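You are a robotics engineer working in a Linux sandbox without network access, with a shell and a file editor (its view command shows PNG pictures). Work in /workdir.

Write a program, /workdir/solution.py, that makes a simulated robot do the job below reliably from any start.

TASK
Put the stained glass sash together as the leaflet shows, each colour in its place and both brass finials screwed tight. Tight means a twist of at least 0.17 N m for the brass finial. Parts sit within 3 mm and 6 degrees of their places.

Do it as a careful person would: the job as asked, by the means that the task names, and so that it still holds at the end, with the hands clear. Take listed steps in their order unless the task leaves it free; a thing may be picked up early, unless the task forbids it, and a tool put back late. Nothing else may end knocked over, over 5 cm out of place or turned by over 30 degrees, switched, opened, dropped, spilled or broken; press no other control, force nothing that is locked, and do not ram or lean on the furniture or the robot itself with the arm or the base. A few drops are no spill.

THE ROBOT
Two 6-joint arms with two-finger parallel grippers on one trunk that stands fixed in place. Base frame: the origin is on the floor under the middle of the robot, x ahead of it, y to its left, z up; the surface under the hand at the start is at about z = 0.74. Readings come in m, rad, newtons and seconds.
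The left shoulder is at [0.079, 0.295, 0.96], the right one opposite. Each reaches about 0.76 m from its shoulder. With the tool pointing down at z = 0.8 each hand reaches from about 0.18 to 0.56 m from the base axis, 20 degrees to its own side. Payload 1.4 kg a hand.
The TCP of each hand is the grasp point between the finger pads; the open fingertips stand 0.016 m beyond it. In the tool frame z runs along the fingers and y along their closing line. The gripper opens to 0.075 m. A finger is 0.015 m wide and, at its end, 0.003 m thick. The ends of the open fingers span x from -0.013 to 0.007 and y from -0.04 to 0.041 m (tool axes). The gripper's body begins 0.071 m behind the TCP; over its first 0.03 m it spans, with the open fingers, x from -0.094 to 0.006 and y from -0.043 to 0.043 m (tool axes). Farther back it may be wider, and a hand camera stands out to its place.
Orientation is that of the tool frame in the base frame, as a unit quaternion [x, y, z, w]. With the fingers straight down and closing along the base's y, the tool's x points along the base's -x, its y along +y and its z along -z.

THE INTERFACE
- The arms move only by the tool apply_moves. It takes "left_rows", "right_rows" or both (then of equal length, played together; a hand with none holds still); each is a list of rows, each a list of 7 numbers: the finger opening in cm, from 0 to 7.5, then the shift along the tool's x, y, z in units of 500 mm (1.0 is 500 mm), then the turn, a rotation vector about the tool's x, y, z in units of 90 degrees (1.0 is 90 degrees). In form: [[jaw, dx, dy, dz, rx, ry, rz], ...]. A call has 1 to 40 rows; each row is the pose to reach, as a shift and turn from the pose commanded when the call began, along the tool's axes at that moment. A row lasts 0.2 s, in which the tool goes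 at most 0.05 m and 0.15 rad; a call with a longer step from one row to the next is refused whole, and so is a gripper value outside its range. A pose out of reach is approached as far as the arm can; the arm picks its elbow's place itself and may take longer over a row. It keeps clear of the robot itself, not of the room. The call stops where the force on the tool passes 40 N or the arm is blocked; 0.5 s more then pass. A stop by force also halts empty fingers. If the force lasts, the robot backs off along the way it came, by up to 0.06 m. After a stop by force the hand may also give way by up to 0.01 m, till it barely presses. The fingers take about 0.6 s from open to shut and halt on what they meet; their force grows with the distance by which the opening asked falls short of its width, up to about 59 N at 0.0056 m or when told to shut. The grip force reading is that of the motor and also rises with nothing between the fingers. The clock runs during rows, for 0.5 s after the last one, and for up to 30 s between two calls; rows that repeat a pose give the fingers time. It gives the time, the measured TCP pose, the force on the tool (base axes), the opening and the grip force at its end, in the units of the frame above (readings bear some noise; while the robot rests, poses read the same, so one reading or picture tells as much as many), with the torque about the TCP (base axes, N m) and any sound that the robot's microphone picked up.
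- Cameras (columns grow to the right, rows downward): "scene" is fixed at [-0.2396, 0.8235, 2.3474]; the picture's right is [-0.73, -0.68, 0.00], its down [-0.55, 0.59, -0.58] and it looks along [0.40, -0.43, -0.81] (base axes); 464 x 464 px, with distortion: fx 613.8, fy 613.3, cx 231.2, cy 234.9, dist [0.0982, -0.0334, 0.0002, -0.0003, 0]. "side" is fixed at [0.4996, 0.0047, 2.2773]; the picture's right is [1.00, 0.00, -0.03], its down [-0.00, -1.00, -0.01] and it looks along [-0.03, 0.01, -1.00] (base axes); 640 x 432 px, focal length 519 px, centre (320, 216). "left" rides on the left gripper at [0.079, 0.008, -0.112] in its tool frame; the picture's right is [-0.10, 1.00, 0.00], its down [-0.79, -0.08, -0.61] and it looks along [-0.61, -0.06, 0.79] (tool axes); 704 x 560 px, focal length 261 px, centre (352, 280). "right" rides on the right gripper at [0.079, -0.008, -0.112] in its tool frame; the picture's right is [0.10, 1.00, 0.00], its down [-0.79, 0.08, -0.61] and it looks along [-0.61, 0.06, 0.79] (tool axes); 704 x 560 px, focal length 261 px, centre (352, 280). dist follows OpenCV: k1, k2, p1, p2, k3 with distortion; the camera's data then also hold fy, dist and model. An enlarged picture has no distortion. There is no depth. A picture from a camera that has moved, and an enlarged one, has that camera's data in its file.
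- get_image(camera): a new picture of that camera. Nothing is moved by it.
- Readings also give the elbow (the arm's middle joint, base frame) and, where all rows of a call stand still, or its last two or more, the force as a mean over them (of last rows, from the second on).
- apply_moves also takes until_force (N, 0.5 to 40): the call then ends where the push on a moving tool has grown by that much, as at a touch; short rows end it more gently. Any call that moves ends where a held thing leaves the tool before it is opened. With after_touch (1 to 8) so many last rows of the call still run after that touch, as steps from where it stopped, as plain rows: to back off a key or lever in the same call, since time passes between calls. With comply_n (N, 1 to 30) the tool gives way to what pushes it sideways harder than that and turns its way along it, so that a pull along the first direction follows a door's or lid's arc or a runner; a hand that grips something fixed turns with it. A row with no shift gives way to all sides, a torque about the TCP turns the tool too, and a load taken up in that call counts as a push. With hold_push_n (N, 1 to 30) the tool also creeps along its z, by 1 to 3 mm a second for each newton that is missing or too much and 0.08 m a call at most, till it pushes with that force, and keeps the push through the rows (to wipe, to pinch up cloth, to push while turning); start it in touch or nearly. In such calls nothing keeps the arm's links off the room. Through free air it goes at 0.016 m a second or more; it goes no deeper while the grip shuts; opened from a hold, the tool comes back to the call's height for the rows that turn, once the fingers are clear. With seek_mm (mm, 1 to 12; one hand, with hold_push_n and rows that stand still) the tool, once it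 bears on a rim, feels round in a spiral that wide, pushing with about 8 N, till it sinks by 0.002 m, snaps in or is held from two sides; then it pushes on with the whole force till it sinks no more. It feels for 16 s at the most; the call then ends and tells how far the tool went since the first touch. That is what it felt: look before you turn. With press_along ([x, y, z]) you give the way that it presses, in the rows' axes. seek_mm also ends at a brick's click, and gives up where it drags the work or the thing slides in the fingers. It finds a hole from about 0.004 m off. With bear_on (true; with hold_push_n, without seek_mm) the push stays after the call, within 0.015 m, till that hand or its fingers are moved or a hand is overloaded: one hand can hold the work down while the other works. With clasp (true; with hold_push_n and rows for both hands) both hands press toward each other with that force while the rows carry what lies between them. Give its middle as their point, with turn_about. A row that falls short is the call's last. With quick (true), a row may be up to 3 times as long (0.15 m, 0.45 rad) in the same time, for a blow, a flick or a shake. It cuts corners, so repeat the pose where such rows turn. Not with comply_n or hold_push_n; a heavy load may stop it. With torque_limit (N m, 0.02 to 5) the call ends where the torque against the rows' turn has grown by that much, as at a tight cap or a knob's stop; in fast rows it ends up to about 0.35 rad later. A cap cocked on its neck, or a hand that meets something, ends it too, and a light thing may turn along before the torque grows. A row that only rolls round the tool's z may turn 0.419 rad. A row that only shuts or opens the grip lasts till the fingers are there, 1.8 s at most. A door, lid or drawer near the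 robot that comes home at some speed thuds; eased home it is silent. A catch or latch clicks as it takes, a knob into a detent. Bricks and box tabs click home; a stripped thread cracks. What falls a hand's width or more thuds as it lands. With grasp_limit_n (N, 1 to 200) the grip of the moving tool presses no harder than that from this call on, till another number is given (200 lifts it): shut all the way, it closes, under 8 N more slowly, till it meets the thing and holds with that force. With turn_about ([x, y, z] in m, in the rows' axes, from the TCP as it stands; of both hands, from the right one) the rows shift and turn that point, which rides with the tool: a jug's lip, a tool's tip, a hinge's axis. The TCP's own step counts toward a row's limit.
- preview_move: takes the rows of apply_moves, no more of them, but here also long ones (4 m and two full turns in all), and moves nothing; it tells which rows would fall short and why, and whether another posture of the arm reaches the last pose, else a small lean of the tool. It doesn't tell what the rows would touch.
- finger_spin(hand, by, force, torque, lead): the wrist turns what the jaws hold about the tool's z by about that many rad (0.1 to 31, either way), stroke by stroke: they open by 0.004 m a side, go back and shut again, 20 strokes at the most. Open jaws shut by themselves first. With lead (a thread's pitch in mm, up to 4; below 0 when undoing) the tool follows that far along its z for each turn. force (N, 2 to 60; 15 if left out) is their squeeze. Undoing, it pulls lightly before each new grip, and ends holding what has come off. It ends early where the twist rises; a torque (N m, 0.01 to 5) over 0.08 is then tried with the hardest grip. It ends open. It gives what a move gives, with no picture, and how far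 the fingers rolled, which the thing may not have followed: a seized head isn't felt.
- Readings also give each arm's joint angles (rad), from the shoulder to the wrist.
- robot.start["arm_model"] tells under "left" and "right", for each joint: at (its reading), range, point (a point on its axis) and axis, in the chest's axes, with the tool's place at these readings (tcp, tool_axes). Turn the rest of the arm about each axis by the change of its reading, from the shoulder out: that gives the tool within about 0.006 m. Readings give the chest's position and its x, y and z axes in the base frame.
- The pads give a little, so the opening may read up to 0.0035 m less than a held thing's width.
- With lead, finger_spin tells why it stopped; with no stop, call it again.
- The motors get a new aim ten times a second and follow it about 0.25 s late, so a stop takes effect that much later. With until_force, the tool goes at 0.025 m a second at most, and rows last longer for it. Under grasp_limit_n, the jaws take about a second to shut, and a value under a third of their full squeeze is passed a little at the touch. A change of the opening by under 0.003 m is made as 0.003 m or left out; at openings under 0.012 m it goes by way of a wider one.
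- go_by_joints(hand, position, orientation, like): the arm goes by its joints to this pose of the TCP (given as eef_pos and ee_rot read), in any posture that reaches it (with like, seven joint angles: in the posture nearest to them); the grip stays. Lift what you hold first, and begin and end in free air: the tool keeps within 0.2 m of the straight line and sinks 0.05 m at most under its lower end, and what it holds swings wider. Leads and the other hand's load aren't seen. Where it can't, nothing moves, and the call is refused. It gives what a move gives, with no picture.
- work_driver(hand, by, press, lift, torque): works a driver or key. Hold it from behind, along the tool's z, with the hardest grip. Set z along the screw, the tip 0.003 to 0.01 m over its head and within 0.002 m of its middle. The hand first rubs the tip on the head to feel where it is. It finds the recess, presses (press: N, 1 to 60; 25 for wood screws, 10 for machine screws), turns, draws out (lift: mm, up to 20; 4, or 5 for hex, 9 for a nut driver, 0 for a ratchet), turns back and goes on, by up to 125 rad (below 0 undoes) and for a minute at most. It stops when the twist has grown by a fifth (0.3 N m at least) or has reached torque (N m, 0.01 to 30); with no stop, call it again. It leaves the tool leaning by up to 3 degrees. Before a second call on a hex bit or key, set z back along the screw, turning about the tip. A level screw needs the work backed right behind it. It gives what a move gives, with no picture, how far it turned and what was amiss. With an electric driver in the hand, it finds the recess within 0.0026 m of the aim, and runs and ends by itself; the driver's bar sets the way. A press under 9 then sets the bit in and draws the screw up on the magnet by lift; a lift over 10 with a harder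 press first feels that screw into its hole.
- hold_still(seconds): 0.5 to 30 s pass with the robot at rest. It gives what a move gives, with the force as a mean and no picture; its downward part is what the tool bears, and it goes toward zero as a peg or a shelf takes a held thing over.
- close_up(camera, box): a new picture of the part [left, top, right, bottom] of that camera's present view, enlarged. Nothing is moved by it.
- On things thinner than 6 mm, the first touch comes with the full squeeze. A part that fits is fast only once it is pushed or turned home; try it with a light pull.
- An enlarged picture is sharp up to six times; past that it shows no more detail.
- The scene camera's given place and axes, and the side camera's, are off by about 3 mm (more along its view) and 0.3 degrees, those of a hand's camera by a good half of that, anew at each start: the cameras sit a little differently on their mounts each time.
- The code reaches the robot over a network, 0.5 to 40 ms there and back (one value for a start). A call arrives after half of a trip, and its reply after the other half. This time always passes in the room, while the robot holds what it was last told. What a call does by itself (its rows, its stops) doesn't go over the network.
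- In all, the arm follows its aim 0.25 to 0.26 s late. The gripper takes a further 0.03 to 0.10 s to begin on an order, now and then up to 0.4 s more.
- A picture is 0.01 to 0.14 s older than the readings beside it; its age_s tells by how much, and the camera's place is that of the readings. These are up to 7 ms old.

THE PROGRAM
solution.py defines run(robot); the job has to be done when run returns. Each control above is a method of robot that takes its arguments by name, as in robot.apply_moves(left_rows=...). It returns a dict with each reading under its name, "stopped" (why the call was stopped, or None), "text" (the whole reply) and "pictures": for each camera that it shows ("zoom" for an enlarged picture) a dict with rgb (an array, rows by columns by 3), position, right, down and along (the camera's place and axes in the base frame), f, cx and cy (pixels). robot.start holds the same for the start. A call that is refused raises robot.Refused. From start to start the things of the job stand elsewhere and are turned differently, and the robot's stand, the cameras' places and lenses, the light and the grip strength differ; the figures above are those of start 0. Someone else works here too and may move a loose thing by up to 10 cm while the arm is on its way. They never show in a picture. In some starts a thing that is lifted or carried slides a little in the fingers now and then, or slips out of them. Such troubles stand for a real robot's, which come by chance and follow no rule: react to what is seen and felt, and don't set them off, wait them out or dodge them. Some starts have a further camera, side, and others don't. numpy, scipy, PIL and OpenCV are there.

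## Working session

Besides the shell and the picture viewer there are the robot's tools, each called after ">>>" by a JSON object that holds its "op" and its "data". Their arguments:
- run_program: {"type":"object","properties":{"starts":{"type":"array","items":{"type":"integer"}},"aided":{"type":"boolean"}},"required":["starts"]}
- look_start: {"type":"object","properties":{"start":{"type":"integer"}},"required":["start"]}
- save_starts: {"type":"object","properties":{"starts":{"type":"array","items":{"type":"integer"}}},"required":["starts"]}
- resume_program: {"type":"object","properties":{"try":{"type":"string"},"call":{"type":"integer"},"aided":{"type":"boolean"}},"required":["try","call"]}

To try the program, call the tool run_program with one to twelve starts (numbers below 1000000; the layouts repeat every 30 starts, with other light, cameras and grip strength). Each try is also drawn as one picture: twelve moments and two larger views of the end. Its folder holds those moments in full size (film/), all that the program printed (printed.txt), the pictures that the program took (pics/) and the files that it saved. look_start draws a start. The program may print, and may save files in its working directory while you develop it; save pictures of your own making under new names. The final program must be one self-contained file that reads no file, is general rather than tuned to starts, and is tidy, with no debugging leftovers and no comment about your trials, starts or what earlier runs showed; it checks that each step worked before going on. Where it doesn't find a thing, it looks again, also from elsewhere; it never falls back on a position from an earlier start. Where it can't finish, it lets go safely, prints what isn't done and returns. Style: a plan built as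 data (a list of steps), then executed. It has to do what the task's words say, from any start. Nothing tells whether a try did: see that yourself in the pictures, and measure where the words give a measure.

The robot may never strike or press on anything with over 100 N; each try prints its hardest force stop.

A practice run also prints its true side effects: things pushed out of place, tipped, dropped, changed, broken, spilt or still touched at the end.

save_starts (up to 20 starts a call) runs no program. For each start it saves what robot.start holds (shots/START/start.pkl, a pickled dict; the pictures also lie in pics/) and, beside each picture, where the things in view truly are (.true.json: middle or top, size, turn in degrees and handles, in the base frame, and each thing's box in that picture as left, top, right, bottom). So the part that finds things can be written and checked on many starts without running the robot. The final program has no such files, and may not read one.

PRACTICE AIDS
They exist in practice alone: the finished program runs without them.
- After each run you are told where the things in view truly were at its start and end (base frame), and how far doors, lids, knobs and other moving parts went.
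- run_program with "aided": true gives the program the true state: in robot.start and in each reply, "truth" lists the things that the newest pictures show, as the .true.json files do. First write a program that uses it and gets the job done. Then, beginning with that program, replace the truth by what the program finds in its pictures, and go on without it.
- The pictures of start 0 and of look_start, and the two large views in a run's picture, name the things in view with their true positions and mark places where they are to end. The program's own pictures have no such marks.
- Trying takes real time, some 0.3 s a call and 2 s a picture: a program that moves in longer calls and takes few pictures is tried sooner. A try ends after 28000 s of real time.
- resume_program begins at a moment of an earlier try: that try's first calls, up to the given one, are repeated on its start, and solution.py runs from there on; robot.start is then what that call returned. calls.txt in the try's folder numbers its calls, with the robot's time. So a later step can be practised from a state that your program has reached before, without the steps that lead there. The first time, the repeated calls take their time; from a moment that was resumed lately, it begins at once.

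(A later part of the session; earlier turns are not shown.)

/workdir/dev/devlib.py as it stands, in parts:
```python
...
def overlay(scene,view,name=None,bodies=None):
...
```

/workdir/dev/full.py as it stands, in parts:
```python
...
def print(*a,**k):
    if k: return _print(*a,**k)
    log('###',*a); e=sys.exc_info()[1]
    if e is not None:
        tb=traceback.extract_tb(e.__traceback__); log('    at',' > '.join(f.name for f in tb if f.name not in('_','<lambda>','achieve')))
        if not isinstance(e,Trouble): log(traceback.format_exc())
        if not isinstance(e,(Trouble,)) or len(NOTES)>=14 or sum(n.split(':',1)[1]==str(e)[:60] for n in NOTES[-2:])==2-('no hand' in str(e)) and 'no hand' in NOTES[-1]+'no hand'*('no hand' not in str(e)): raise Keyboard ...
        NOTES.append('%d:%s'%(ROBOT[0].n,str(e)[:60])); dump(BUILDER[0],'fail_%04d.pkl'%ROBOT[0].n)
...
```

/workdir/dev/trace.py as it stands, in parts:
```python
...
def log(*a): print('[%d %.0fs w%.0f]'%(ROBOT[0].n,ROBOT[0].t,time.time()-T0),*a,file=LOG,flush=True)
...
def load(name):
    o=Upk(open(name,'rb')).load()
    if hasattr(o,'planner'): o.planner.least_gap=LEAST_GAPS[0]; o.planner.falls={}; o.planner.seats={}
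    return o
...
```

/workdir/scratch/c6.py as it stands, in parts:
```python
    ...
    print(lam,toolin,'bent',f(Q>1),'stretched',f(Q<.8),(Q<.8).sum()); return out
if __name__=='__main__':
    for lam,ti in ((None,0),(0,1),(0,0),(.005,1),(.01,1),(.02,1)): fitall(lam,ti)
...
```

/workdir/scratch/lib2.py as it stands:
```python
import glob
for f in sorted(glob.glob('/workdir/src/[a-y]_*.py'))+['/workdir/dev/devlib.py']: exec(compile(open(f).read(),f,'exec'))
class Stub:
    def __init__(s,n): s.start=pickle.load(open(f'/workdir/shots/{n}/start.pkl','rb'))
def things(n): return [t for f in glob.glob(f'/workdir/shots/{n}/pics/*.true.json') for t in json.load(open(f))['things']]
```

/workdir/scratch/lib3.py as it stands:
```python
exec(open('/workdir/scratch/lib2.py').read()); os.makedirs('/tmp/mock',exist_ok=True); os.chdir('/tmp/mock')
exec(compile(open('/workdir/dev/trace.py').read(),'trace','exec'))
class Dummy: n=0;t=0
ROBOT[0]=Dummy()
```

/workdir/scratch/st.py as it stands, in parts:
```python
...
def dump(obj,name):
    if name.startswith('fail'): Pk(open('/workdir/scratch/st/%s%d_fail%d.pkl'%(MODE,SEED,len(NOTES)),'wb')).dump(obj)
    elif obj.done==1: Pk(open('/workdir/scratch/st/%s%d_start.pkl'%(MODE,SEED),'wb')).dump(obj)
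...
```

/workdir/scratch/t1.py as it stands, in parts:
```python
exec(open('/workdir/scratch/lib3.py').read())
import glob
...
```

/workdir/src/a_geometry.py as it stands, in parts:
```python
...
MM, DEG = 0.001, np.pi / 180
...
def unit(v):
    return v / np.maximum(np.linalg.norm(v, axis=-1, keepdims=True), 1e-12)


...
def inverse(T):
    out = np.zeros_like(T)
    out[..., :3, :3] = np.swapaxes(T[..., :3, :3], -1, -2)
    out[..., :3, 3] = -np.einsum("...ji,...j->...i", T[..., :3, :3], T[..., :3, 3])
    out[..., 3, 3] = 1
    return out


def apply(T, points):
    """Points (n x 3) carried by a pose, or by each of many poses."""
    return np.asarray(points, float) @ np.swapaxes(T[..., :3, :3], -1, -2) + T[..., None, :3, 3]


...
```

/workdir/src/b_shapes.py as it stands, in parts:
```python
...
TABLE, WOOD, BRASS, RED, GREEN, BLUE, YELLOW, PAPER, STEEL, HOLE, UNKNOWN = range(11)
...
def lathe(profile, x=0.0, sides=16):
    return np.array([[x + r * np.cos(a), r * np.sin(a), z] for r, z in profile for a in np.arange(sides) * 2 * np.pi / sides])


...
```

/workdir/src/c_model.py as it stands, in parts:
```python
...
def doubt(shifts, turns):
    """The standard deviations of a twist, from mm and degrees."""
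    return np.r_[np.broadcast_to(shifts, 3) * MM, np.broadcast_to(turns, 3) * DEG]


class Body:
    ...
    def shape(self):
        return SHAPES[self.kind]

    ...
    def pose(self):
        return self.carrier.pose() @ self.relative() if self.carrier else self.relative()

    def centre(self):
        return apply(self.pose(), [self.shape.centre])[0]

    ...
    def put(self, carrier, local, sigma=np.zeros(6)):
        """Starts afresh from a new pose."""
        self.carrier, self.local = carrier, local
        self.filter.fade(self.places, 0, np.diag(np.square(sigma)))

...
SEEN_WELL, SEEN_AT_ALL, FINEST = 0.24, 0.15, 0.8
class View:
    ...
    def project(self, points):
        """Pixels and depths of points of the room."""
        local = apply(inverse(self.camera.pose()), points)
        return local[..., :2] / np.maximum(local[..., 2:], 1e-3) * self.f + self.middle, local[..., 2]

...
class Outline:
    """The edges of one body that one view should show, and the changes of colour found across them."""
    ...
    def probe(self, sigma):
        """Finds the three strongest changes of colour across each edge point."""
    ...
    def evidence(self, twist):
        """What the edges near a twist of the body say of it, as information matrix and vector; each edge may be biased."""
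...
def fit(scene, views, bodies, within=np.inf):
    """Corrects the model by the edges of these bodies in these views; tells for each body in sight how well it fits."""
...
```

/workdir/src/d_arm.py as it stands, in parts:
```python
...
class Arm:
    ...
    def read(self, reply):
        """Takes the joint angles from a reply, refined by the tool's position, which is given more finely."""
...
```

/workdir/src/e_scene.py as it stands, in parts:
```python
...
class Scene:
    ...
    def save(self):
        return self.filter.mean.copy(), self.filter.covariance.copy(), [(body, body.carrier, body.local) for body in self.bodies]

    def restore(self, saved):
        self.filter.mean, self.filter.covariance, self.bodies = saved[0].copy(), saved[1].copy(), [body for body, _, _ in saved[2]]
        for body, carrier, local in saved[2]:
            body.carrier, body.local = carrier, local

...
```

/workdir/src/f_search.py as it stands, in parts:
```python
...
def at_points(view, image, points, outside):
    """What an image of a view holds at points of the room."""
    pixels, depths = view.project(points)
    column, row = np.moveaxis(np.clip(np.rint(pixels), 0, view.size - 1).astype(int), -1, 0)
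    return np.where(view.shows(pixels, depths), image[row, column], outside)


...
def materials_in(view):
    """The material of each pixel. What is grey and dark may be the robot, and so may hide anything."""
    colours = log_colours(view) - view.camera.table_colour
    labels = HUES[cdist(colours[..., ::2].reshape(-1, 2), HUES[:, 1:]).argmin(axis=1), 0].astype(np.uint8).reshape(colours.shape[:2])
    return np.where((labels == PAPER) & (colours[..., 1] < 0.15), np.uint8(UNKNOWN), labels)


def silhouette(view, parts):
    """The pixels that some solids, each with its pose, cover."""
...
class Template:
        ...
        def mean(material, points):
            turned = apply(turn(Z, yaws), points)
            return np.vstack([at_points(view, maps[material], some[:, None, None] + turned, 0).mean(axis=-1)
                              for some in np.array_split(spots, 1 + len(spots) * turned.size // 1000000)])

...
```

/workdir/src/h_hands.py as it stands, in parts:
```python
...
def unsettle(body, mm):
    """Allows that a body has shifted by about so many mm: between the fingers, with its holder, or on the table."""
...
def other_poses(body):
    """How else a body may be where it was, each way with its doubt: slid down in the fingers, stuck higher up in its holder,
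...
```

```bash
cd /workdir; for s in 135 183 190; do echo == $s; grep -e '##' -e 'look ' -e LOST -e 'finial z' -e take -e width runs/031_start$s/log.txt | sed 's/ [0-9]*s w[0-9]*\]//' | awk '/finial z/{printf " Z%s %s\n",$(NF-1),$NF; next} /look|LOST/{printf "%s %s %s",$1,$2,$5; next} {print substr($0,1,100)}' | grep -v -e first| head -48; done
```

```text
== 135
[46 ## DO leaned goal nose 0.13917310096006555
[46 take finial right hand grasp [ -13.   -2.    8. -132.  -13. -111.] rough at [ 55.1 -13.2  75.2]
[48 look 0.44/0.45/0.47/0.46/0.26/0.22/0.25 Z] leaned
[50 look 0.39/0.38/0.27/0.41/0.26/0.25/0.22 Z] leaned
[54   width 23.8 force 56
[62 look 0.11/0.12/0.08/0.12/0.06/0.41/0.07 Z-0.39] leaned
[62 ## DO tip goal nose -0.3907311284892738
[62 take finial right hand grasp [-9.  0.  3.  0. 50.  0.]  at [ 40.5 -19.3  75.1]
[64 look 0.58 Z-0.39] tip
[66 look 0.59 Z-0.39] tip
[68   width 23.8 force 55
[71 look 0.66 Z-0.39] tip
[77 look 0.51 Z-0.39] tip
[79 look 0.38/0.39/0.38/0.39/0.16/0.13/0.08 Z-0.39] tipped
[81 look 0.32/0.37/0.32/0.37/0.07/0.06/0.06 Z-0.39] tipped
[83 look 0.46/0.47/0.47/0.46/0.11/0.07/0.05 Z-0.39] tipped
[85 look 0.51 Z-0.39] tipped
[85 ## DO untip goal nose 0.13917310096006555
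[86 take finial left hand grasp [-10.   0.   5.   0.  65.   0.]  at [42.4 -4.1 75.1]
[88 look 0.53 Z-0.39] untip
[90 look 0.51 Z-0.39] untip
[92   width 23.8 force 55
[95 look 0.66 Z0.03] untip
[101 look 0.27/0.27/0.28/0.27/0.13/0.44/0.09 Z-0.39] untip
[109 ## DO leaned goal nose 0.13917310096006555
[109 take finial left hand grasp [-13.   2.   8.   9.  90.  -9.] rough at [39.4 27.  75.2]
[111 look 0.49 Z] leaned
[113 look 0.48/0.49 Z] leaned
[115   width 23.8 force 56
[123 look 0.09/0.15/0.11/0.16/0.12/0.43/0.05 Z-0.39] leaned
[123 ## DO tip goal nose -0.3907311284892738
[123 take finial left hand grasp [-9.  0.  3.  0. 50.  0.]  at [44.5 11.2 75.1]
[125 look 0.51 Z-0.39] tip
[127 look 0.56 Z-0.39] tip
[133   width 23.8 force 56
[136 look 0.66 Z-0.39] tip
[142 look 0.53 Z-0.39] tip
[144 look 0.49 Z-0.39] tipped
[146 look 0.28/0.31/0.32/0.31/0.08/0.09/0.11 Z-0.39] tipped
[148 look 0.24/0.22/0.31/0.23/0.17/0.10/0.16 Z-0.39] tipped
[150 look 0.54 Z-0.39] tipped
[150 ## DO untip goal nose 0.13917310096006555
[151 take finial right hand grasp [ -11.    0.    7. -127.    0. -127.]  at [43.6 11.3 75.1]
[153 look 0.37/0.37/0.36/0.37/0.19/0.14/0.24 Z-0.39] untip
[155 look 0.32/0.32/0.32/0.32/0.24/0.18/0.18 Z-0.39] untip
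[160   width 23.8 force 56
[162 ## trouble the right hand was stopped: stopped in row 4 (right hand): the held thing left the t
[168 LOST 0.01/0.04/0.02/0.05/0.02/0.05/0.05 Z-0.39] untip
== 183
[52 ## DO leaned goal nose 0.13917310096006555
[52 take finial right hand grasp [-13.   2.   7. 122. -12. 122.] rough at [ 48.3 -20.4  75.2]
[54 look 0.47/0.46/0.48/0.47/0.11/0.16/0.18 Z] leaned
[56 look 0.46/0.46/0.46/0.46/0.12/0.20/0.19 Z] leaned
[58   width 23.7 force 60
[65 look 0.08/0.10/0.11/0.10/0.07/0.30/0.02 Z-0.39] leaned
[65 ## DO tip goal nose -0.3907311284892738
[65 take finial right hand grasp [ -11.    0.    7. -127.    0. -127.]  at [25.8 -1.  75.1]
[67 look 0.37/0.37/0.38/0.37/0.17/0.13/0.22 Z-0.39] tip
[69 look 0.33/0.33/0.38/0.32/0.22/0.19/0.21 Z-0.39] tip
[71   width 23.4 force 60
[74 look 0.40 Z-0.36] tip
[79 look 0.13/0.13/0.13/0.13/0.36/0.28/0.22 Z] tip
[81 look 0.34/0.34/0.33/0.35/0.37/0.08/0.20 Z] tipped
[83 look 0.37/0.38/0.37/0.38/0.17/0.06/0.11 Z] tipped
[85 look 0.33/0.33/0.34/0.33/0.25/0.11/0.19 Z] tipped
[87 look 0.37/0.37/0.38/0.38/0.34/0.11/0.09 Z] tipped
[87 ## DO untip goal nose 0.13917310096006555
[88 take finial left hand grasp [-11.   0.   9.   0.  95.   0.]  at [28.3 -2.4 75.2]
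[90 look 0.49 Z] untip
[92 look 0.48 Z] untip
[96   width 24.0 force 60
[99 look 0.51 Z0.14] untip
[105 look 0.13/0.11/0.16/0.11/0.09/0.52 Z-0.39] untip
[113 ## DO leaned goal nose 0.13917310096006555
[113 take finial left hand grasp [-11.   2.   9. 127.   2.  92.] rough at [29.2 38.5 75.3]
[115 look 0.40/0.41/0.40/0.40/0.28/0.20/0.30 Z] leaned
[117 look 0.40/0.40/0.39/0.40/0.28/0.15/0.32 Z] leaned
[119   width 26.7 force 60
[127 LOST 0.04/0.11/0.07/0.12/0.08/0.12/0.08 Z] leaned
[127 ## trouble the finial isn't where it was
[131 LOST 0.05/0.12/0.08/0.10/0.08/0.26/0.05 Z] leaned
[134 ## DO tip goal nose -0.3907311284892738
[135 take finial left hand grasp [ -11.    0.    7. -127.    0. -127.]  at [ 37.1 -10.6  75.1]
[137 look 0.43/0.44/0.44/0.43/0.19/0.15/0.24 Z-0.39] tip
[139 look 0.40/0.40/0.40/0.40/0.22/0.16/0.22 Z-0.39] tip
[141   width 23.1 force 60
[144 look 0.43 Z-0.38] tip
[150 look 0.46/0.46/0.46/0.46/0.15/0.09/0.19 Z-0.39] tip
[150 ## DO untip goal nose 0.13917310096006555
[150 take finial left hand grasp [ -11.    0.    7. -127.    0. -127.]  at [ 37.3 -12.   75.1]
[151 look 0.47/0.47/0.49 Z-0.39] untip
[153 look 0.45/0.45/0.46/0.45/0.24/0.16/0.17 Z-0.39] untip
[155   width 23.1 force 60
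[158 look 0.41 Z0.15] untip
[164 look 0.09/0.13/0.04/0.12/0.07/0.28/0.03 Z-0.39] untip
== 190
[62 ## DO leaned goal nose 0.13917310096006555
[62 take finial right hand grasp [ -13.   -2.    7. -122.  -12. -122.] rough at [ 39.  -42.9  75.2]
[64 look 0.47/0.48/0.49 Z] leaned
[66 look 0.46/0.46/0.45/0.45/0.16/0.21/0.21 Z] leaned
[68   width 23.7 force 52
[76 look 0.40/0.39/0.41/0.39/0.10/0.10/0.16 Z] leaned
[76 ## DO tip goal nose -0.3907311284892738
[77 take finial left hand grasp [-10.   0.   5.   0.  70.   0.]  at [36.2  5.4 75.2]
[79 look 0.53 Z] tip
[81 look 0.52 Z] tip
[84   width 24.0 force 52
[87 look 0.56 Z] tip
[93 look 0.46/0.46/0.49 Z-0.39] tip
[95 look 0.36/0.36/0.35/0.36/0.06/0.04/0.11 Z-0.39] tipped
[96 look 0.35/0.35/0.33/0.34/0.06/0.05/0.11 Z-0.39] tipped
[97 look 0.37/0.37/0.36/0.36/0.06/0.03/0.12 Z-0.39] tipped
[97 ## DO untip goal nose 0.13917310096006555
[98 take finial right hand grasp [-11.   0.   8.   0.  85.   0.]  at [34.6 -5.4 75.1]
[100 look 0.54 Z-0.39] untip
[102 look 0.52 Z-0.39] untip
[104   width 24.0 force 52
[107 look 0.53 Z0.13] untip
[112 look 0.16/0.15/0.16/0.15/0.16/0.54 Z-0.39] untip
[120 ## DO leaned goal nose 0.13917310096006555
[121 take finial left hand grasp [-12.  -1.   9. 132.  33. 106.] rough at [35.2 31.6 75.3]
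[123 look 0.37/0.37/0.37/0.36/0.30/0.20/0.26 Z] leaned
[125 look 0.37/0.35/0.36/0.36/0.25/0.20/0.24 Z] leaned
[127   width 27.0 force 52
[135 look 0.06/0.14/0.06/0.14/0.10/0.48/0.10 Z-0.39] leaned
[135 ## DO tip goal nose -0.3907311284892738
[135 take finial left hand grasp [ -11.    0.    7. -127.    0. -127.]  at [34.8 -4.3 75.1]
[137 look 0.36/0.35/0.37/0.35/0.16/0.15/0.24 Z-0.39] tip
[139 look 0.30/0.30/0.31/0.30/0.20/0.17/0.23 Z-0.39] tip
[144   width 23.7 force 52
[147 look 0.42 Z-0.35] tip
[153 look 0.35/0.35/0.42/0.35/0.15/0.13/0.20 Z-0.39] tip
[155 look 0.39/0.39/0.20/0.17/0.17/0.33/0.23 Z-0.39] tipped
[156 look 0.39/0.37/0.38/0.17/0.21/0.06/0.24 Z-0.39] tipped
[157 look 0.38/0.37/0.38/0.16/0.22/0.04/0.24 Z-0.39] tipped
[157 ## DO untip goal nose 0.13917310096006555
[158 take finial left hand grasp [ -11.    0.    7. -133.    0. -122.]  at [34.  -3.5 75.1]
[160 look 0.39/0.40/0.39/0.40/0.20/0.16/0.24 Z-0.39] untip
[162 look 0.41/0.41/0.41/0.41/0.30/0.23/0.20 Z-0.39] untip
[167   width 24.0 force 52
[170 look 0.33 Z0.17] untip
[176 look 0.10/0.10/0.14/0.10/0.09/0.43/0.06 Z-0.39] untip
```

```bash
cd /workdir; cat > scratch/crop.py <<'E'
# crop.py out cols loc_pkls... : overlay crops round the first body
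exec(open('/workdir/scratch/lib3.py').read())
def crop(sc,v,b,size=250,raw=False):
    im=(np.clip(255*(v.rgb/255)**0.8,0,255).astype(np.uint8) if raw else overlay(sc,v,None,[b]))[...,::-1]; p,d=v.project(b.centre()[None]); r=int(1.5*b.shape.radius*v.f/d[0])
    return cv2.resize(cv2.getRectSubPix(np.ascontiguousarray(im),(2*r,2*r),tuple(map(float,p[0]))),(size,size),interpolation=cv2.INTER_AREA)
def sheet(ims,cols,out):
    while len(ims)%cols: ims.append(ims[0]*0)
    cv2.imwrite(out,np.vstack([np.hstack(ims[i:i+cols]) for i in range(0,len(ims),cols)]))
if __name__=='__main__' and len(sys.argv)>3:
    ims=[]
    for a in sys.argv[3:]:
        r,n=a.split(':'); sc,saved,bodies,views=load('/workdir/runs/%s/loc_%04d.pkl'%(r if '_' in r else '031_start'+r,int(n)))
        for v in views: im=crop(sc,v,bodies[0]); cv2.putText(im,a,(3,14),0,.5,(0,255,255)); ims.append(im)
    sheet(ims,int(sys.argv[2]),sys.argv[1])
E
OMP_NUM_THREADS=1 python scratch/crop.py /tmp/m.png 5 135:150 135:153 135:155 135:146 135:148 183:67 183:69 183:74 183:79 183:81 190:137 190:139 190:147 190:153 190:155
```

```text
(no output)
```

View /tmp/m.png

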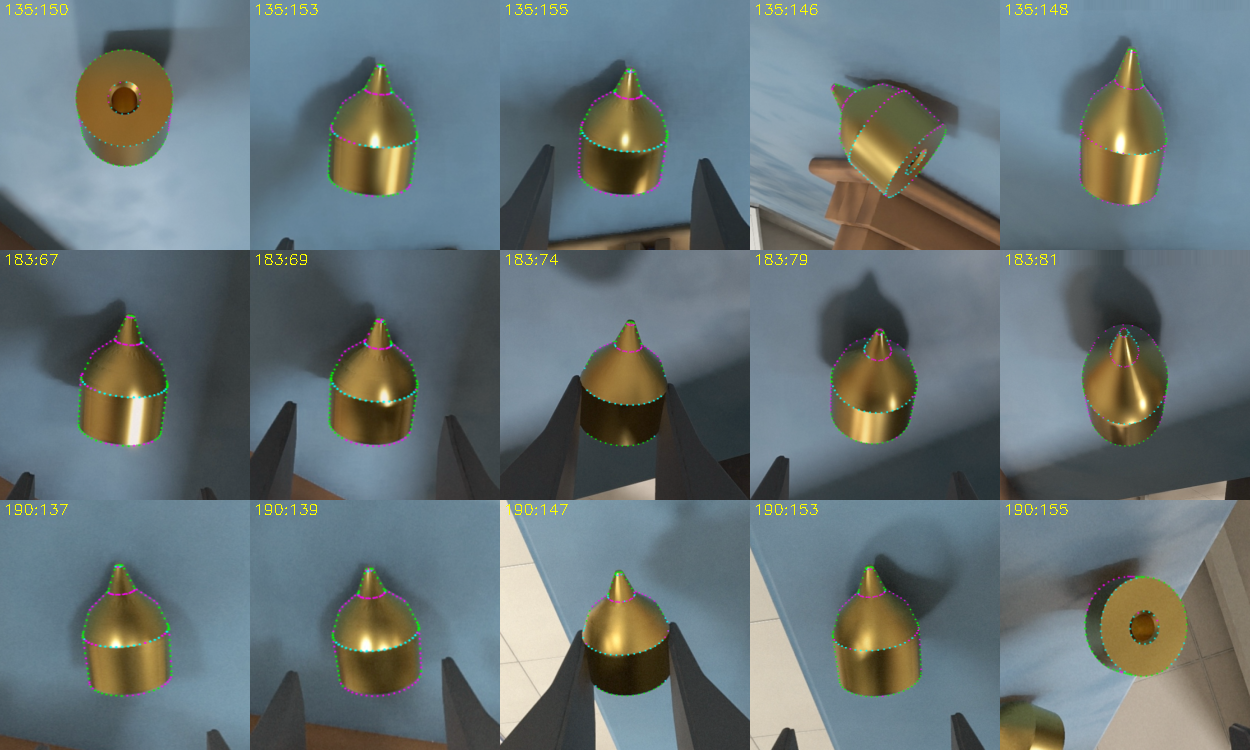

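```bash
cd /workdir; cat > scratch/prof.py <<'E'
exec(open('/workdir/scratch/lib3.py').read())
import re
files=[f for f in sorted(glob.glob('/workdir/runs/031_*/loc_*.pkl'))]
D=[]
for f in files:
    sc,saved,bodies,views=load(f); b=bodies[0]
    if b.kind!='finial' or b not in sc.bodies: continue
    v=views[0]; C=v.camera.pose(); T=b.pose(); eye=apply(inverse(T),[C[:3,3]])[0]-[0,0,.014]; c=unit(eye)[2]
    if abs(c)>0.3 or b.carrier: continue
    # rectified side view: plane through the axis, square to the sight
    u=unit(np.cross(eye,Z)); zs=np.arange(-6,38,.1)*MM; rs=np.arange(-18,18,.1)*MM
    P=rs[None,:,None]*u+zs[:,None,None]*Z; px,_=v.project(apply(T,P.reshape(-1,3))); im=cv2.remap(v.rgb,px.reshape(len(zs),len(rs),2).astype(np.float32),None,cv2.INTER_LINEAR)
    D.append((abs(c),f,im,np.linalg.norm(eye)))
D.sort(key=lambda d:d[0]); print(len(D),[(round(d[0],2),round(d[3],2)) for d in D[:12]])
ims=[]
for c,f,im,_ in D[:8]:
    im=np.ascontiguousarray(np.clip(255*(im/255)**.8,0,255).astype(np.uint8)[...,::-1])
    for r,z in [(12.5,0),(12.5,14.4),(9.7,20.8),(3.75,25.6),(1,32)]:
        for s in(-1,1): cv2.circle(im,(int(180+s*r*10),int(60+z*10)),2,(0,0,255),-1)
    ims.append(im[::-1])
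cv2.imwrite('/tmp/m.png',np.vstack([np.hstack(ims[:4]),np.hstack(ims[4:8])]))
E
OMP_NUM_THREADS=1 python scratch/prof.py
```

```text
53 [(np.float64(0.0), np.float64(0.16)), (np.float64(0.0), np.float64(0.18)), (np.float64(0.01), np.float64(0.15)), (np.float64(0.01), np.float64(0.15)), (np.float64(0.01), np.float64(0.15)), (np.float64(0.02), np.float64(0.18)), (np.float64(0.03), np.float64(0.15)), (np.float64(0.04), np.float64(0.17)), (np.float64(0.04), np.float64(0.17)), (np.float64(0.04), np.float64(0.3)), (np.float64(0.04), np.float64(0.15)), (np.float64(0.04), np.float64(0.3))]
```

View /tmp/m.png

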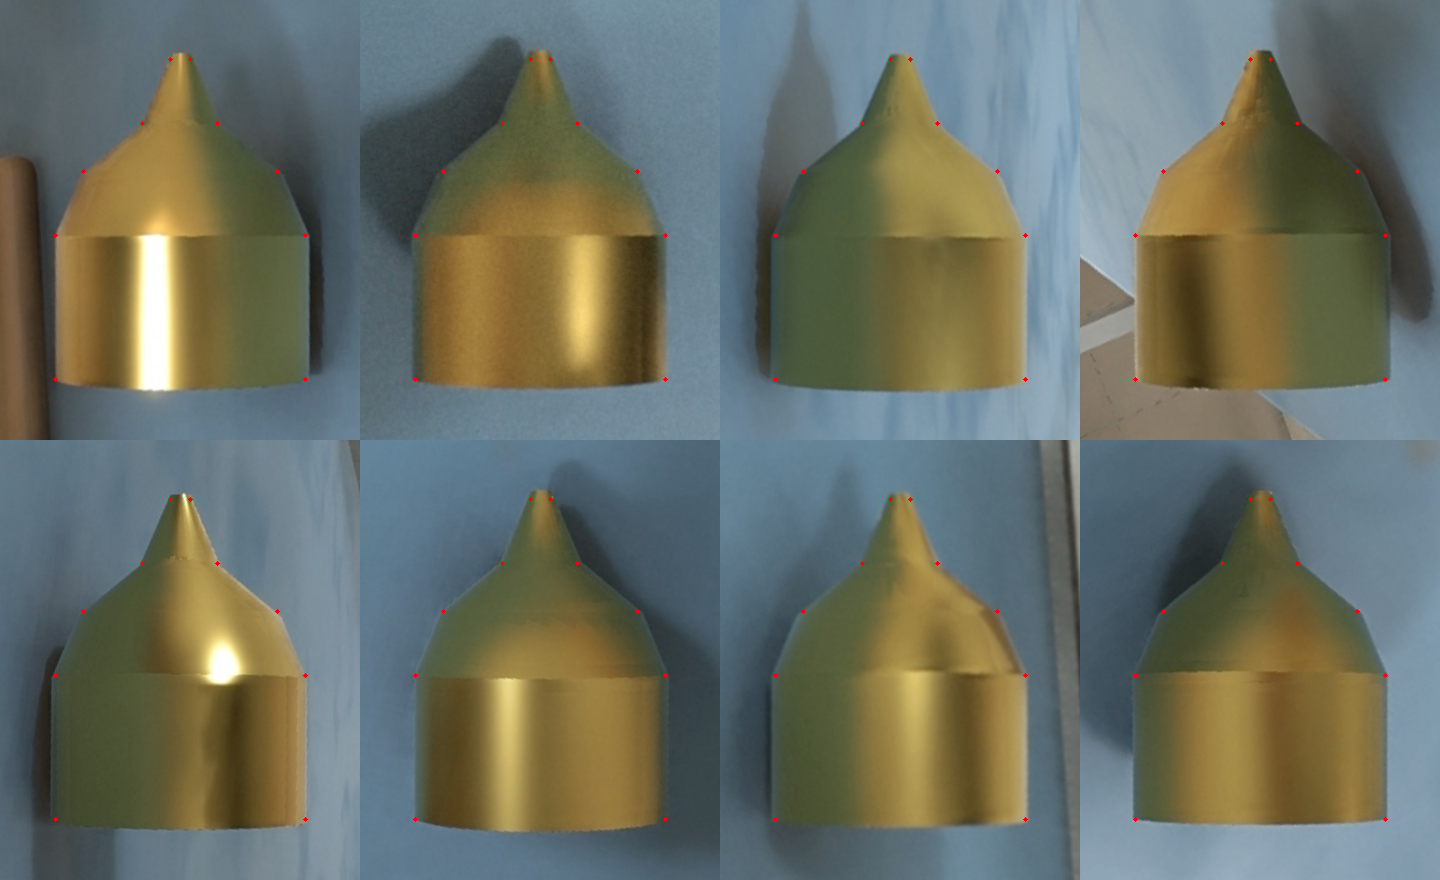

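```bash
cd /workdir; cat > scratch/hyp.py <<'E'
exec(open('/workdir/scratch/lib3.py').read())
def agreement(scene,view,body):
    o=Outline(view,body,scene,True)
    if len(o.rows)<8: return 0,0,0
    o.probe(FINEST); o.evidence(np.zeros(6)); return o.weights.sum(),len(o.weights),o.scale.mean()
def overlap(view,labels,body):
    m=silhouette(view,[(body.shape,body.pose())])>0; ev=np.select([labels==TABLE,np.isin(labels,(BRASS,WOOD,YELLOW,GREEN))],[-1,1],0)
    sc=view.f/np.linalg.norm(body.centre()-view.camera.pose()[:3,3])*MM
    return ev[m].sum()/sc**2
R=[]
for f in sorted(glob.glob('/workdir/runs/031_start%s/loc_*.pkl'%sys.argv[1])):
    sc,saved,bodies,views=load(f); b=bodies[0]
    if b.kind!='finial' or b not in sc.bodies or b.carrier: continue
    v=views[0]; base=sc.save(); labels=materials_in(v); res=[]
    for T,sg in [(b.pose(),doubt(0,0))]+other_poses(b):
        b.put(None,T,sg); unsettle(b,4); s=fit(sc,[v],sc.bodies).get(b,0); P=b.pose(); z=P[:3,2]
        res.append((s,*agreement(sc,v,b),overlap(v,labels,b),z[2]<-.1,np.degrees(np.arctan2(z[1],z[0])),unit(v.camera.pose()[:3,3]-b.centre())@z)); sc.restore(base)
    R.append((f[-20:].replace('/loc_',':')[-12:-4],sc.bodies.index(b),b.centre(),np.array(res,float)))
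pickle.dump(R,open('/tmp/hyp%s.pkl'%sys.argv[2],'wb'))
E
export OMP_NUM_THREADS=1; (python scratch/hyp.py '1[3-8]*' a & python scratch/hyp.py '[12][09]*' b; wait); cat > scratch/hyp2.py <<'E'
import pickle,numpy as np
np.set_printoptions(precision=2,suppress=True,linewidth=200)
R=pickle.load(open('/tmp/hypa.pkl','rb'))+pickle.load(open('/tmp/hypb.pkl','rb'))
R=[r for r in R if len(r[3])==4 and r[3][:,0].max()>.24]
print(len(R))
scores={'support':lambda r:r[:,0],'agree.2':lambda r:(r[:,1]-.2*r[:,2])/r[:,2].mean(),'agree0':lambda r:(r[:,1])/r[:,2].mean(),'overlap':lambda r:r[:,4]/100,'mix':lambda r:r[:,4]/400+(r[:,1]-.2*r[:,2])/r[:,2].mean()}
# episodes
E=[]
for r in R:
    if E and E[-1][-1][0][:3]==r[0][:3] and E[-1][-1][1]==r[1] and np.linalg.norm(E[-1][-1][2]-r[2])<.008: E[-1].append(r)
    else: E.append([r])
def key(row,h0): return (int(row[5]),int(np.cos(np.radians(row[6]-h0))>0))
M={k:[] for k in scores}
for e in E:
    h0=e[0][3][0,6]; tot={}
    for r in e:
        for row,s in zip(r[3],scores['mix'](r[3])+r[3][:,0]): tot[key(row,h0)]=tot.get(key(row,h0),0)+s
    best=max(tot,key=tot.get)
    for r in e:
        t=np.array([key(row,h0)==best for row in r[3]])
        for k,f in scores.items(): s=f(r[3]); M[k].append((s[t].max()-s[~t].max(),r[0],r[3][t][0,7],len(e)))
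for k,m in M.items():
    m.sort(); print(k,'pct',np.percentile([x[0] for x in m],[5,25,50]),' '.join('%s:%.2f(c%.1f)'%(x[1],x[0],x[2]) for x in m[:7]))
E
python scratch/hyp2.py
```

```text
229
support pct [0.03 0.1  0.2 ] 205:0075:-0.28(c-0.7) 191:0097:-0.18(c-0.6) 197:0108:-0.13(c1.0) 191:0099:-0.05(c-0.8) 197:0094:-0.04(c0.8) 191:0103:-0.03(c-0.8) 197:0044:-0.03(c0.9)
agree.2 pct [-0.01  0.12  0.22] 205:0075:-0.35(c-0.7) 191:0097:-0.26(c-0.6) 190:0056:-0.09(c-1.0) 191:0103:-0.06(c-0.8) 191:0105:-0.05(c-0.9) 207:0132:-0.04(c-1.0) 207:0069:-0.03(c-1.0)
agree0 pct [-0.07  0.11  0.21] 205:0075:-0.37(c-0.7) 191:0097:-0.27(c-0.6) 190:0056:-0.21(c-1.0) 207:0132:-0.16(c-1.0) 207:0069:-0.14(c-1.0) 183:0046:-0.11(c-1.0) 191:0105:-0.11(c-0.9)
overlap pct [-1.17  0.07  0.37] 183:0081:-2.63(c0.9) 197:0112:-1.76(c0.7) 197:0044:-1.70(c0.9) 190:0118:-1.58(c0.7) 135:0107:-1.40(c0.7) 169:0146:-1.31(c0.7) 207:0136:-1.30(c0.7)
mix pct [-0.23  0.23  0.43] 183:0081:-0.62(c0.9) 205:0075:-0.48(c-0.7) 197:0044:-0.39(c0.9) 190:0118:-0.37(c0.7) 207:0136:-0.32(c0.7) 135:0107:-0.30(c0.7) 197:0112:-0.30(c0.7)
```

```bash
cd /workdir; OMP_NUM_THREADS=1 python scratch/crop.py /tmp/m.png 5 205:75 191:97 191:99 191:103 191:105 197:108 197:94 197:44 190:56 207:132 207:69 183:46 197:112 190:118 135:107; cat >> scratch/hyp2.py <<'E'
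for r in R:
    if r[0] in('205:0075','191:0097','197:0108','197:0094','190:0056','207:0132','207:0069','183:0046','197:0044'): print(r[0],' | '.join('%.2f %.0f/%.0f t%d h%.0f c%.1f'%(x[0],x[1],x[2],x[5],x[6],x[7]) for x in r[3]))
E
python scratch/hyp2.py | tail -9
```

```text
183:0046 0.31 50/118 t0 h48 c-1.0 | 0.23 66/179 t0 h-133 c0.9 | 0.08 9/94 t1 h48 c-1.0 | 0.09 17/160 t1 h-132 c0.8
190:0056 0.35 41/88 t0 h46 c-1.0 | 0.24 67/162 t0 h-134 c1.0 | 0.03 6/78 t1 h46 c-1.0 | 0.13 24/161 t1 h-134 c0.8
191:0097 0.25 62/156 t0 h151 c0.5 | 0.07 21/151 t0 h-29 c-0.6 | 0.07 16/153 t1 h151 c0.4 | 0.07 9/150 t1 h-29 c-0.6
197:0044 0.37 74/172 t0 h-130 c0.9 | 0.40 60/125 t0 h50 c-0.9 | 0.10 20/158 t1 h-130 c0.6 | 0.19 22/80 t1 h45 c-1.0
197:0094 0.32 73/165 t0 h132 c0.8 | 0.36 56/126 t0 h-48 c-0.9 | 0.10 23/157 t1 h132 c0.5 | 0.21 21/80 t1 h-46 c-1.0
197:0108 0.39 42/96 t0 h19 c-1.0 | 0.26 54/164 t0 h-162 c1.0 | 0.15 14/82 t1 h14 c-1.0 | 0.06 13/162 t1 h-161 c0.8
205:0075 0.38 69/149 t0 h-110 c-0.4 | 0.07 13/148 t0 h70 c0.3 | 0.10 18/131 t1 h-110 c-0.7 | 0.06 7/118 t1 h70 c-0.1
207:0069 0.56 57/99 t0 h-25 c-1.0 | 0.47 75/168 t0 h155 c1.0 | 0.11 3/80 t1 h-25 c-1.0 | 0.09 15/160 t1 h155 c0.8
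207:0132 0.39 42/92 t0 h46 c-1.0 | 0.27 62/164 t0 h-134 c1.0 | 0.12 4/80 t1 h46 c-1.0 | 0.13 18/164 t1 h-134 c0.8
```

View /tmp/m.png

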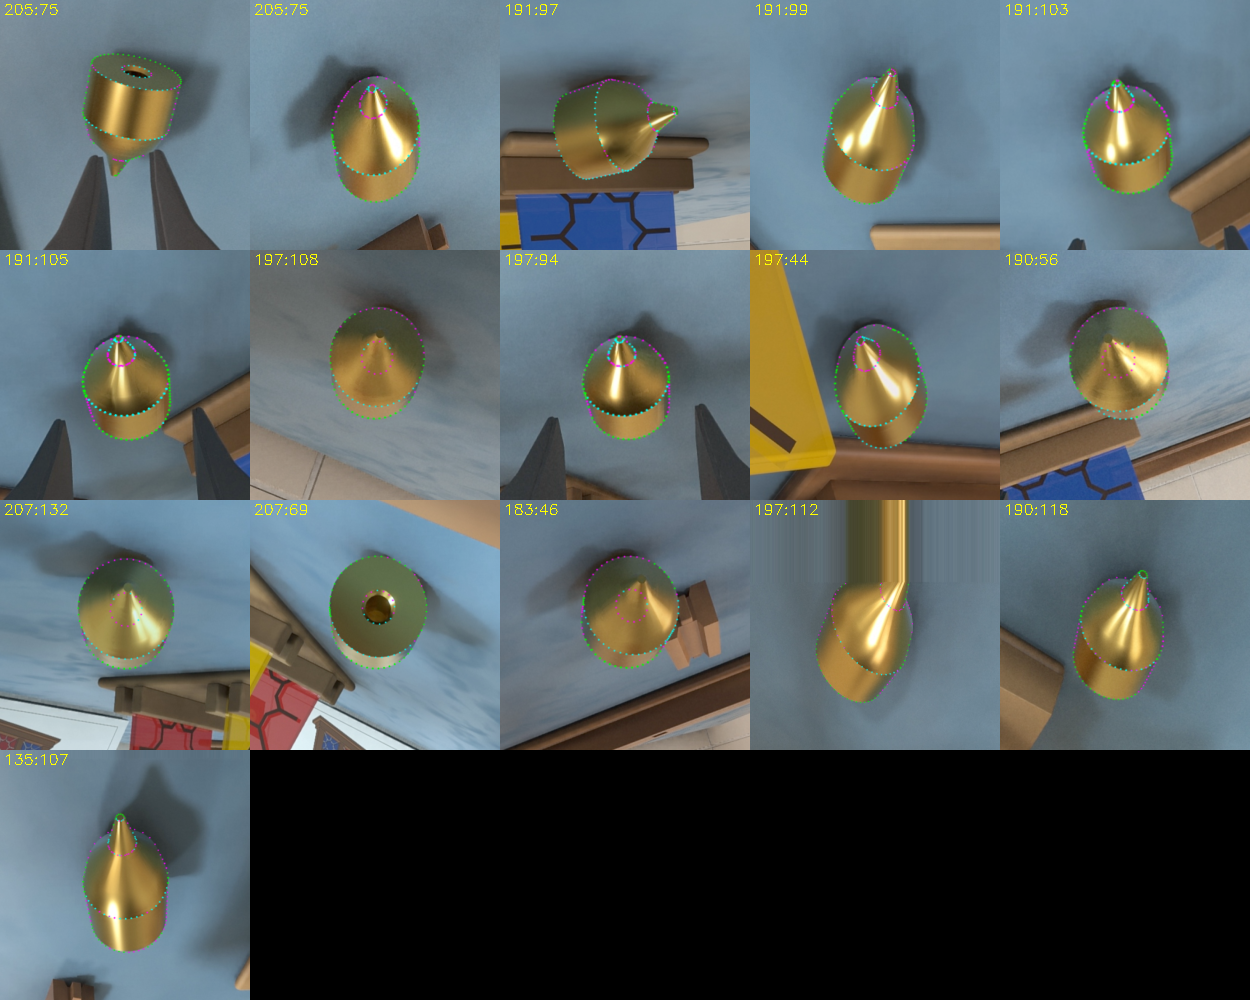

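```bash
cd /workdir; python - <<'E'
s=open('scratch/hyp.py').read()
s=s.replace("R=[]\n","""def base(view,T):
    def col(rs): return np.column_stack([at_points(view,ch,apply(T,lathe([(r,0) for r in rs])*MM),np.nan) for ch in np.moveaxis(np.log(view.rgb+np.float32(15)),-1,0)])
    ring,bore=col((5.5,8,10.5)),col((1,2,3,3.6)); m=np.nanmedian(ring,0)
    return np.nanmedian(np.abs(ring-m).max(1)),np.nanmedian(np.abs(bore-m).max(1))
R=[]
""").replace("-b.centre())@z))","-b.centre())@z,*base(v,P)))")
open('scratch/hyp.py','w').write(s)
E
export OMP_NUM_THREADS=1; (python scratch/hyp.py '1[3-8]*' a & python scratch/hyp.py '[12][09]*' b; wait) 2>&1 | grep -v -i -e warn -e 'return' | tail -3; cat > scratch/hyp3.py <<'E'
import pickle,numpy as np
R=pickle.load(open('/tmp/hypa.pkl','rb'))+pickle.load(open('/tmp/hypb.pkl','rb'))
rows=[(x[8],x[9],x[7],x[0],r[0]) for r in R for x in r[3] if x[7]<-.3 and x[0]>.22]
rows.sort(key=lambda r:r[1]/(r[0]+.01))
print(len(rows)); print(' '.join('%s %.2f/%.2f c%.1f s%.2f;'%(r[4],r[0],r[1],r[2],r[3]) for r in rows[:62]))
print([round(r[1]/(r[0]+.01),1) for r in rows])
E
python scratch/hyp3.py | sed 's/np.float64//g; s/[()]//g'
```

```text
    res.append((s,*agreement(sc,v,b),overlap(v,labels,b),z[2]<-.1,np.degrees(np.arctan2(z[1],z[0])),unit(v.camera.pose()[:3,3]-b.centre())@z,*base(v,P))); sc.restore(base)
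                                                                                                                                              ~~~~^^^^^
TypeError: 'tuple' object is not callableTraceback (most recent call last):
  File "/workdir/scratch/hyp3.py", line 3, in <module>
    rows=[(x[8],x[9],x[7],x[0],r[0]) for r in R for x in r[3] if x[7]<-.3 and x[0]>.22]
           ~^^^
IndexError: index 8 is out of bounds for axis 0 with size 8
```

```bash
cd /workdir; sed -i 's/^def base(view/def base_(view/; s/\*base(v,P)/*base_(v,P)/' scratch/hyp.py; export OMP_NUM_THREADS=1; (python scratch/hyp.py '1[3-8]*' a & python scratch/hyp.py '[12][09]*' b; wait) 2>&1 | grep -v -i -e warn -e 'return' | tail -3; python scratch/hyp3.py | sed 's/np.float64//g; s/[()]//g'
```

```text
172
207:0077 0.23/0.05 c-0.8 s0.23; 135:0113 0.11/0.04 c-0.8 s0.24; 183:0085 0.17/0.06 c-0.8 s0.24; 183:0046 0.40/0.15 c-1.0 s0.31; 169:0150 0.24/0.09 c-0.8 s0.22; 197:0048 0.27/0.11 c-0.8 s0.26; 169:0046 0.17/0.08 c-0.7 s0.26; 207:0096 0.14/0.08 c-0.7 s0.26; 197:0044 0.35/0.18 c-0.9 s0.40; 169:0046 0.22/0.12 c-0.9 s0.23; 190:0060 0.21/0.13 c-0.8 s0.27; 135:0111 0.20/0.13 c-0.8 s0.23; 197:0108 0.30/0.19 c-1.0 s0.39; 183:0079 0.21/0.13 c-0.8 s0.25; 197:0092 0.24/0.15 c-0.8 s0.31; 135:0040 0.27/0.17 c-0.9 s0.40; 169:0109 0.20/0.13 c-0.8 s0.27; 207:0096 0.17/0.11 c-0.9 s0.22; 135:0101 0.09/0.07 c-0.9 s0.25; 207:0132 0.35/0.27 c-1.0 s0.39; 183:0067 0.28/0.24 c-0.9 s0.23; 190:0123 0.29/0.25 c-0.6 s0.24; 197:0090 0.26/0.23 c-0.8 s0.22; 183:0081 0.38/0.33 c-0.9 s0.32; 169:0105 0.33/0.29 c-0.9 s0.39; 191:0095 0.25/0.23 c-0.9 s0.37; 197:0084 0.37/0.35 c-0.9 s0.35; 197:0094 0.31/0.30 c-0.9 s0.36; 197:0083 0.30/0.30 c-0.9 s0.37; 197:0071 0.29/0.31 c-1.0 s0.26; 183:0115 0.19/0.20 c-0.9 s0.24; 190:0056 0.30/0.36 c-1.0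 s0.35; 169:0146 0.26/0.32 c-0.8 s0.26; 135:0050 0.22/0.27 c-0.9 s0.22; 190:0081 0.15/0.20 c-1.0 s0.25; 207:0136 0.22/0.29 c-0.8 s0.29; 183:0115 0.16/0.22 c-0.6 s0.28; 205:0137 0.31/0.43 c-0.9 s0.27; 197:0053 0.33/0.45 c-0.7 s0.28; 191:0105 0.26/0.37 c-1.0 s0.25; 190:0160 0.19/0.28 c-0.9 s0.24; 169:0052 0.09/0.13 c-1.0 s0.28; 205:0040 0.32/0.46 c-0.9 s0.23; 190:0162 0.24/0.37 c-0.8 s0.24; 135:0153 0.25/0.39 c-0.9 s0.23; 183:0117 0.32/0.51 c-0.9 s0.29; 183:0151 0.24/0.41 c-0.9 s0.23; 190:0125 0.31/0.55 c-0.7 s0.26; 197:0112 0.30/0.55 c-0.7 s0.23; 197:0055 0.31/0.62 c-0.8 s0.28; 191:0103 0.24/0.50 c-0.8 s0.37; 191:0105 0.24/0.51 c-0.9 s0.40; 190:0114 0.22/0.49 c-0.8 s0.22; 190:0118 0.28/0.59 c-0.8 s0.27; 191:0103 0.21/0.47 c-1.0 s0.33; 135:0048 0.19/0.42 c-0.9 s0.25; 183:0117 0.26/0.59 c-0.7 s0.26; 205:0050 0.43/0.95 c-0.7 s0.28; 197:0071 0.27/0.64 c-0.8 s0.37; 197:0092 0.17/0.40 c-1.0 s0.24; 197:0053 0.23/0.55 c-0.9 s0.25; 197:0069 0.22/0.55 c-0.9 s0.31;
[0.2, 0.3, 0.4, 0.4, 0.4, 0.4, 0.4, 0.5, 0.5, 0.5, 0.6, 0.6, 0.6, 0.6, 0.6, 0.6, 0.6, 0.6, 0.7, 0.8, 0.8, 0.8, 0.9, 0.9, 0.9, 0.9, 0.9, 0.9, 0.9, 1.0, 1.0, 1.2, 1.2, 1.2, 1.2, 1.3, 1.3, 1.3, 1.3, 1.3, 1.4, 1.4, 1.4, 1.5, 1.5, 1.6, 1.7, 1.7, 1.8, 1.9, 2.0, 2.0, 2.1, 2.1, 2.1, 2.2, 2.2, 2.2, 2.3, 2.3, 2.3, 2.4, 2.5, 2.7, 2.7, 2.8, 3.0, 3.1, 3.2, 3.4, 3.6, 3.6, 3.6, 3.7, 3.7, 3.8, 4.3, 5.4, 5.5, 5.7, 5.8, 6.2, 6.3, 6.4, 6.9, 6.9, 7.0, 7.0, 7.1, 7.2, 8.4, 8.7, 8.9, 8.9, 8.9, 9.0, 9.2, 9.2, 9.5, 9.7, 9.9, 9.9, 10.0, 10.1, 10.3, 11.5, 11.9, 12.6, 13.0, 13.2, 13.3, 13.5, 13.6, 13.8, 13.8, 14.0, 14.2, 14.5, 14.6, 14.6, 15.1, 15.6, 16.0, 16.4, 17.0, 17.0, 17.6, 17.6, 17.9, 18.1, 18.2, 18.3, 18.9, 19.5, 19.8, 19.9, 20.3, 21.0, 21.7, 22.3, 22.3, 22.4, 22.9, 23.0, 23.1, 23.9, 24.4, 24.9, 26.2, 27.3, 27.4, 27.5, 27.8, 28.0, 28.8, 28.8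, 29.4, 29.5, 30.0, 30.5, 31.0, 31.6, 31.8, 31.9, 34.0, 34.8, 35.6, 39.4, 41.1, 45.0, 47.0, 52.7]
```

```bash
cd /workdir; cat >> scratch/hyp3.py <<'E'
print('MID',' '.join('%s %.2f/%.2f c%.1f s%.2f;'%(r[4],r[0],r[1],r[2],r[3]) for r in rows[62:92]))
print('max spread of the rest',sorted(round(r[0],2) for r in rows[92:])[-8:], 'least contrast',sorted(round(r[1],2) for r in rows[92:])[:8])
E
python scratch/hyp3.py | sed 's/np.float64//g; s/[()]//g' | tail -2
```

```text
MID 135:0050 0.15/0.38 c-0.7 s0.27; 135:0081 0.36/1.00 c-0.4 s0.33; 205:0044 0.35/0.98 c-0.8 s0.25; 135:0144 0.36/1.05 c-1.0 s0.50; 197:0069 0.23/0.72 c-0.7 s0.28; 205:0050 0.37/1.18 c-0.9 s0.27; 205:0048 0.32/1.04 c-0.8 s0.22; 205:0137 0.25/0.88 c-1.0 s0.27; 169:0067 0.07/0.29 c-1.0 s0.23; 190:0079 0.07/0.29 c-0.9 s0.26; 191:0099 0.19/0.71 c-0.9 s0.25; 191:0099 0.23/0.89 c-0.8 s0.30; 191:0079 0.28/1.09 c-0.8 s0.43; 135:0101 0.09/0.36 c-1.0 s0.43; 183:0105 0.23/1.04 c-0.8 s0.47; 169:0050 0.07/0.44 c-0.9 s0.27; 191:0093 0.14/0.84 c-0.9 s0.48; 169:0103 0.08/0.52 c-1.0 s0.61; 135:0077 0.16/0.97 c-0.9 s0.48; 183:0052 0.14/0.91 c-0.4 s0.36; 169:0160 0.07/0.53 c-0.4 s0.47; 190:0100 0.20/1.34 c-0.6 s0.48; 207:0098 0.15/1.14 c-0.6 s0.39; 190:0102 0.17/1.24 c-0.6 s0.47; 135:0085 0.12/0.92 c-0.9 s0.45; 190:0062 0.11/0.82 c-0.5 s0.35; 191:0083 0.16/1.21 c-0.6 s0.41; 197:0088 0.13/1.00 c-0.5 s0.40; 207:0092 0.12/1.12 c-0.9 s0.39; 135:0079 0.09/0.90 c-1.0 s0.38;
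max spread of the rest [0.09, 0.1, 0.1, 0.1, 0.1, 0.11, 0.12, 0.12] least contrast [0.49, 0.5, 0.54, 0.62, 0.63, 0.64, 0.7, 0.76]
```

```bash
cd /workdir; python - <<'E'
s=open('scratch/hyp.py').read()
s=s.replace("R=[]\n","""def base_(view,T):
    g=np.log(view.rgb+np.float32(15))
    return np.stack([at_points(view,ch,apply(T,lathe([(r,0) for r in np.arange(1,12,.5)],sides=24)*MM),np.nan) for ch in np.moveaxis(g,-1,0)],-1).reshape(-1,24,3)
R=[]; PAT=[]
""").replace(",*base_(v,P)))","))\n        if res[-1][7]<-.3 and s>.2: PAT.append((f[-20:].replace('/loc_',':')[-12:-4],s,res[-1][7],base_(v,P)))\n        pass")
s+="pickle.dump(PAT,open('/tmp/pat%s.pkl'%sys.argv[2],'wb'))\n"
open('scratch/hyp.py','w').write(s)
E
export OMP_NUM_THREADS=1; (python scratch/hyp.py '1[3-8]*' a & python scratch/hyp.py '[12][09]*' b; wait) 2>&1 | grep -v -i -e warn -e 'return' | tail -3; cat > scratch/hyp3.py <<'E'
import pickle,numpy as np,cv2,warnings; warnings.simplefilter('ignore')
P=pickle.load(open('/tmp/pata.pkl','rb'))+pickle.load(open('/tmp/patb.pkl','rb')); rs=np.arange(1,12,.5)
def stat(p):
    p=p[...,0]; ring=p[(rs>=5.5)&(rs<=7)].mean(0); 
    # radial flatness of the ring, step at the bore's rim
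    out=np.abs(p[rs==5][0]-p[rs==7][0]); step=np.maximum(np.abs(p[rs==5][0]-p[rs==3.5][0]),np.abs(p[rs==5][0]-p[rs==2.5][0]))
    return np.nanmedian(step)/(np.nanmedian(out)+.03)
S=sorted([(stat(p[3]),)+p for p in P],key=lambda r:r[0]); print([round(float(s[0]),1) for s in S])
ims=[]
for st,n,s,c,p in S[55:145]:
    y,x=np.mgrid[-11:11:.2,-11:11:.2]; r=np.clip(np.rint((np.hypot(x,y)-1)*2),0,len(rs)-1).astype(int); a=np.rint(np.arctan2(y,x)/2/np.pi*24).astype(int)%24
    im=np.ascontiguousarray(np.clip(np.exp(np.nan_to_num(p[r,a]))-15,0,255).astype(np.uint8)[...,::-1]); cv2.putText(im,'%.1f s%.2f'%(st,s),(2,10),0,.4,(255,255,0)); ims.append(im)
cv2.imwrite('/tmp/m.png',np.vstack([np.hstack(ims[i:i+10]) for i in range(0,90,10)]))
E
python scratch/hyp3.py
```

```text
[0.1, 0.1, 0.3, 0.3, 0.4, 0.5, 0.5, 0.5, 0.5, 0.5, 0.5, 0.5, 0.6, 0.6, 0.6, 0.6, 0.6, 0.6, 0.6, 0.6, 0.7, 0.7, 0.7, 0.7, 0.7, 0.7, 0.7, 0.7, 0.7, 0.7, 0.8, 0.8, 0.8, 0.8, 0.8, 0.8, 0.8, 0.8, 0.8, 0.9, 0.9, 0.9, 0.9, 0.9, 0.9, 0.9, 0.9, 0.9, 0.9, 1.0, 1.0, 1.0, 1.0, 1.0, 1.0, 1.1, 1.1, 1.1, 1.1, 1.1, 1.1, 1.1, 1.1, 1.2, 1.2, 1.2, 1.2, 1.3, 1.3, 1.3, 1.3, 1.3, 1.4, 1.4, 1.5, 1.5, 1.5, 1.6, 1.6, 1.6, 1.6, 1.7, 1.9, 2.0, 2.0, 2.1, 2.2, 2.2, 2.3, 2.4, 2.5, 2.5, 2.6, 2.6, 3.1, 3.2, 4.7, 5.5, 5.8, 5.8, 5.9, 6.3, 6.4, 6.7, 6.9, 7.0, 7.1, 7.2, 7.2, 7.3, 7.3, 7.4, 7.5, 7.7, 7.7, 7.8, 8.2, 8.3, 8.8, 9.1, 9.2, 9.3, 9.3, 9.9, 9.9, 10.0, 10.1, 10.2, 10.4, 10.4, 10.8, 10.9, 11.1, 11.3, 11.5, 11.6, 11.6, 11.7, 12.0, 12.1, 12.3, 12.6, 12.9, 13.0, 13.4, 13.5, 13.6, 13.8, 14.3, 14.5, 14.6, 15.0, 15.6, 15.6, 15.6, 15.7, 15.8, 16.0, 16.3, 16.5, 16.6, 16.8, 16.9, 16.9, 17.1, 17.2, 17.3, 17.4, 17.9, 17.9, 18.3, 18.4, 18.4, 18.4, 18.5, 19.2, 19.4, 19.5, 19.7, 20.1, 20.2, 20.8, 21.3, 21.6, 21.9, 22.3, 22.3, 22.7, 23.6, 23.6, 23.8, 24.7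, 25.3, 27.1, 28.2]
```

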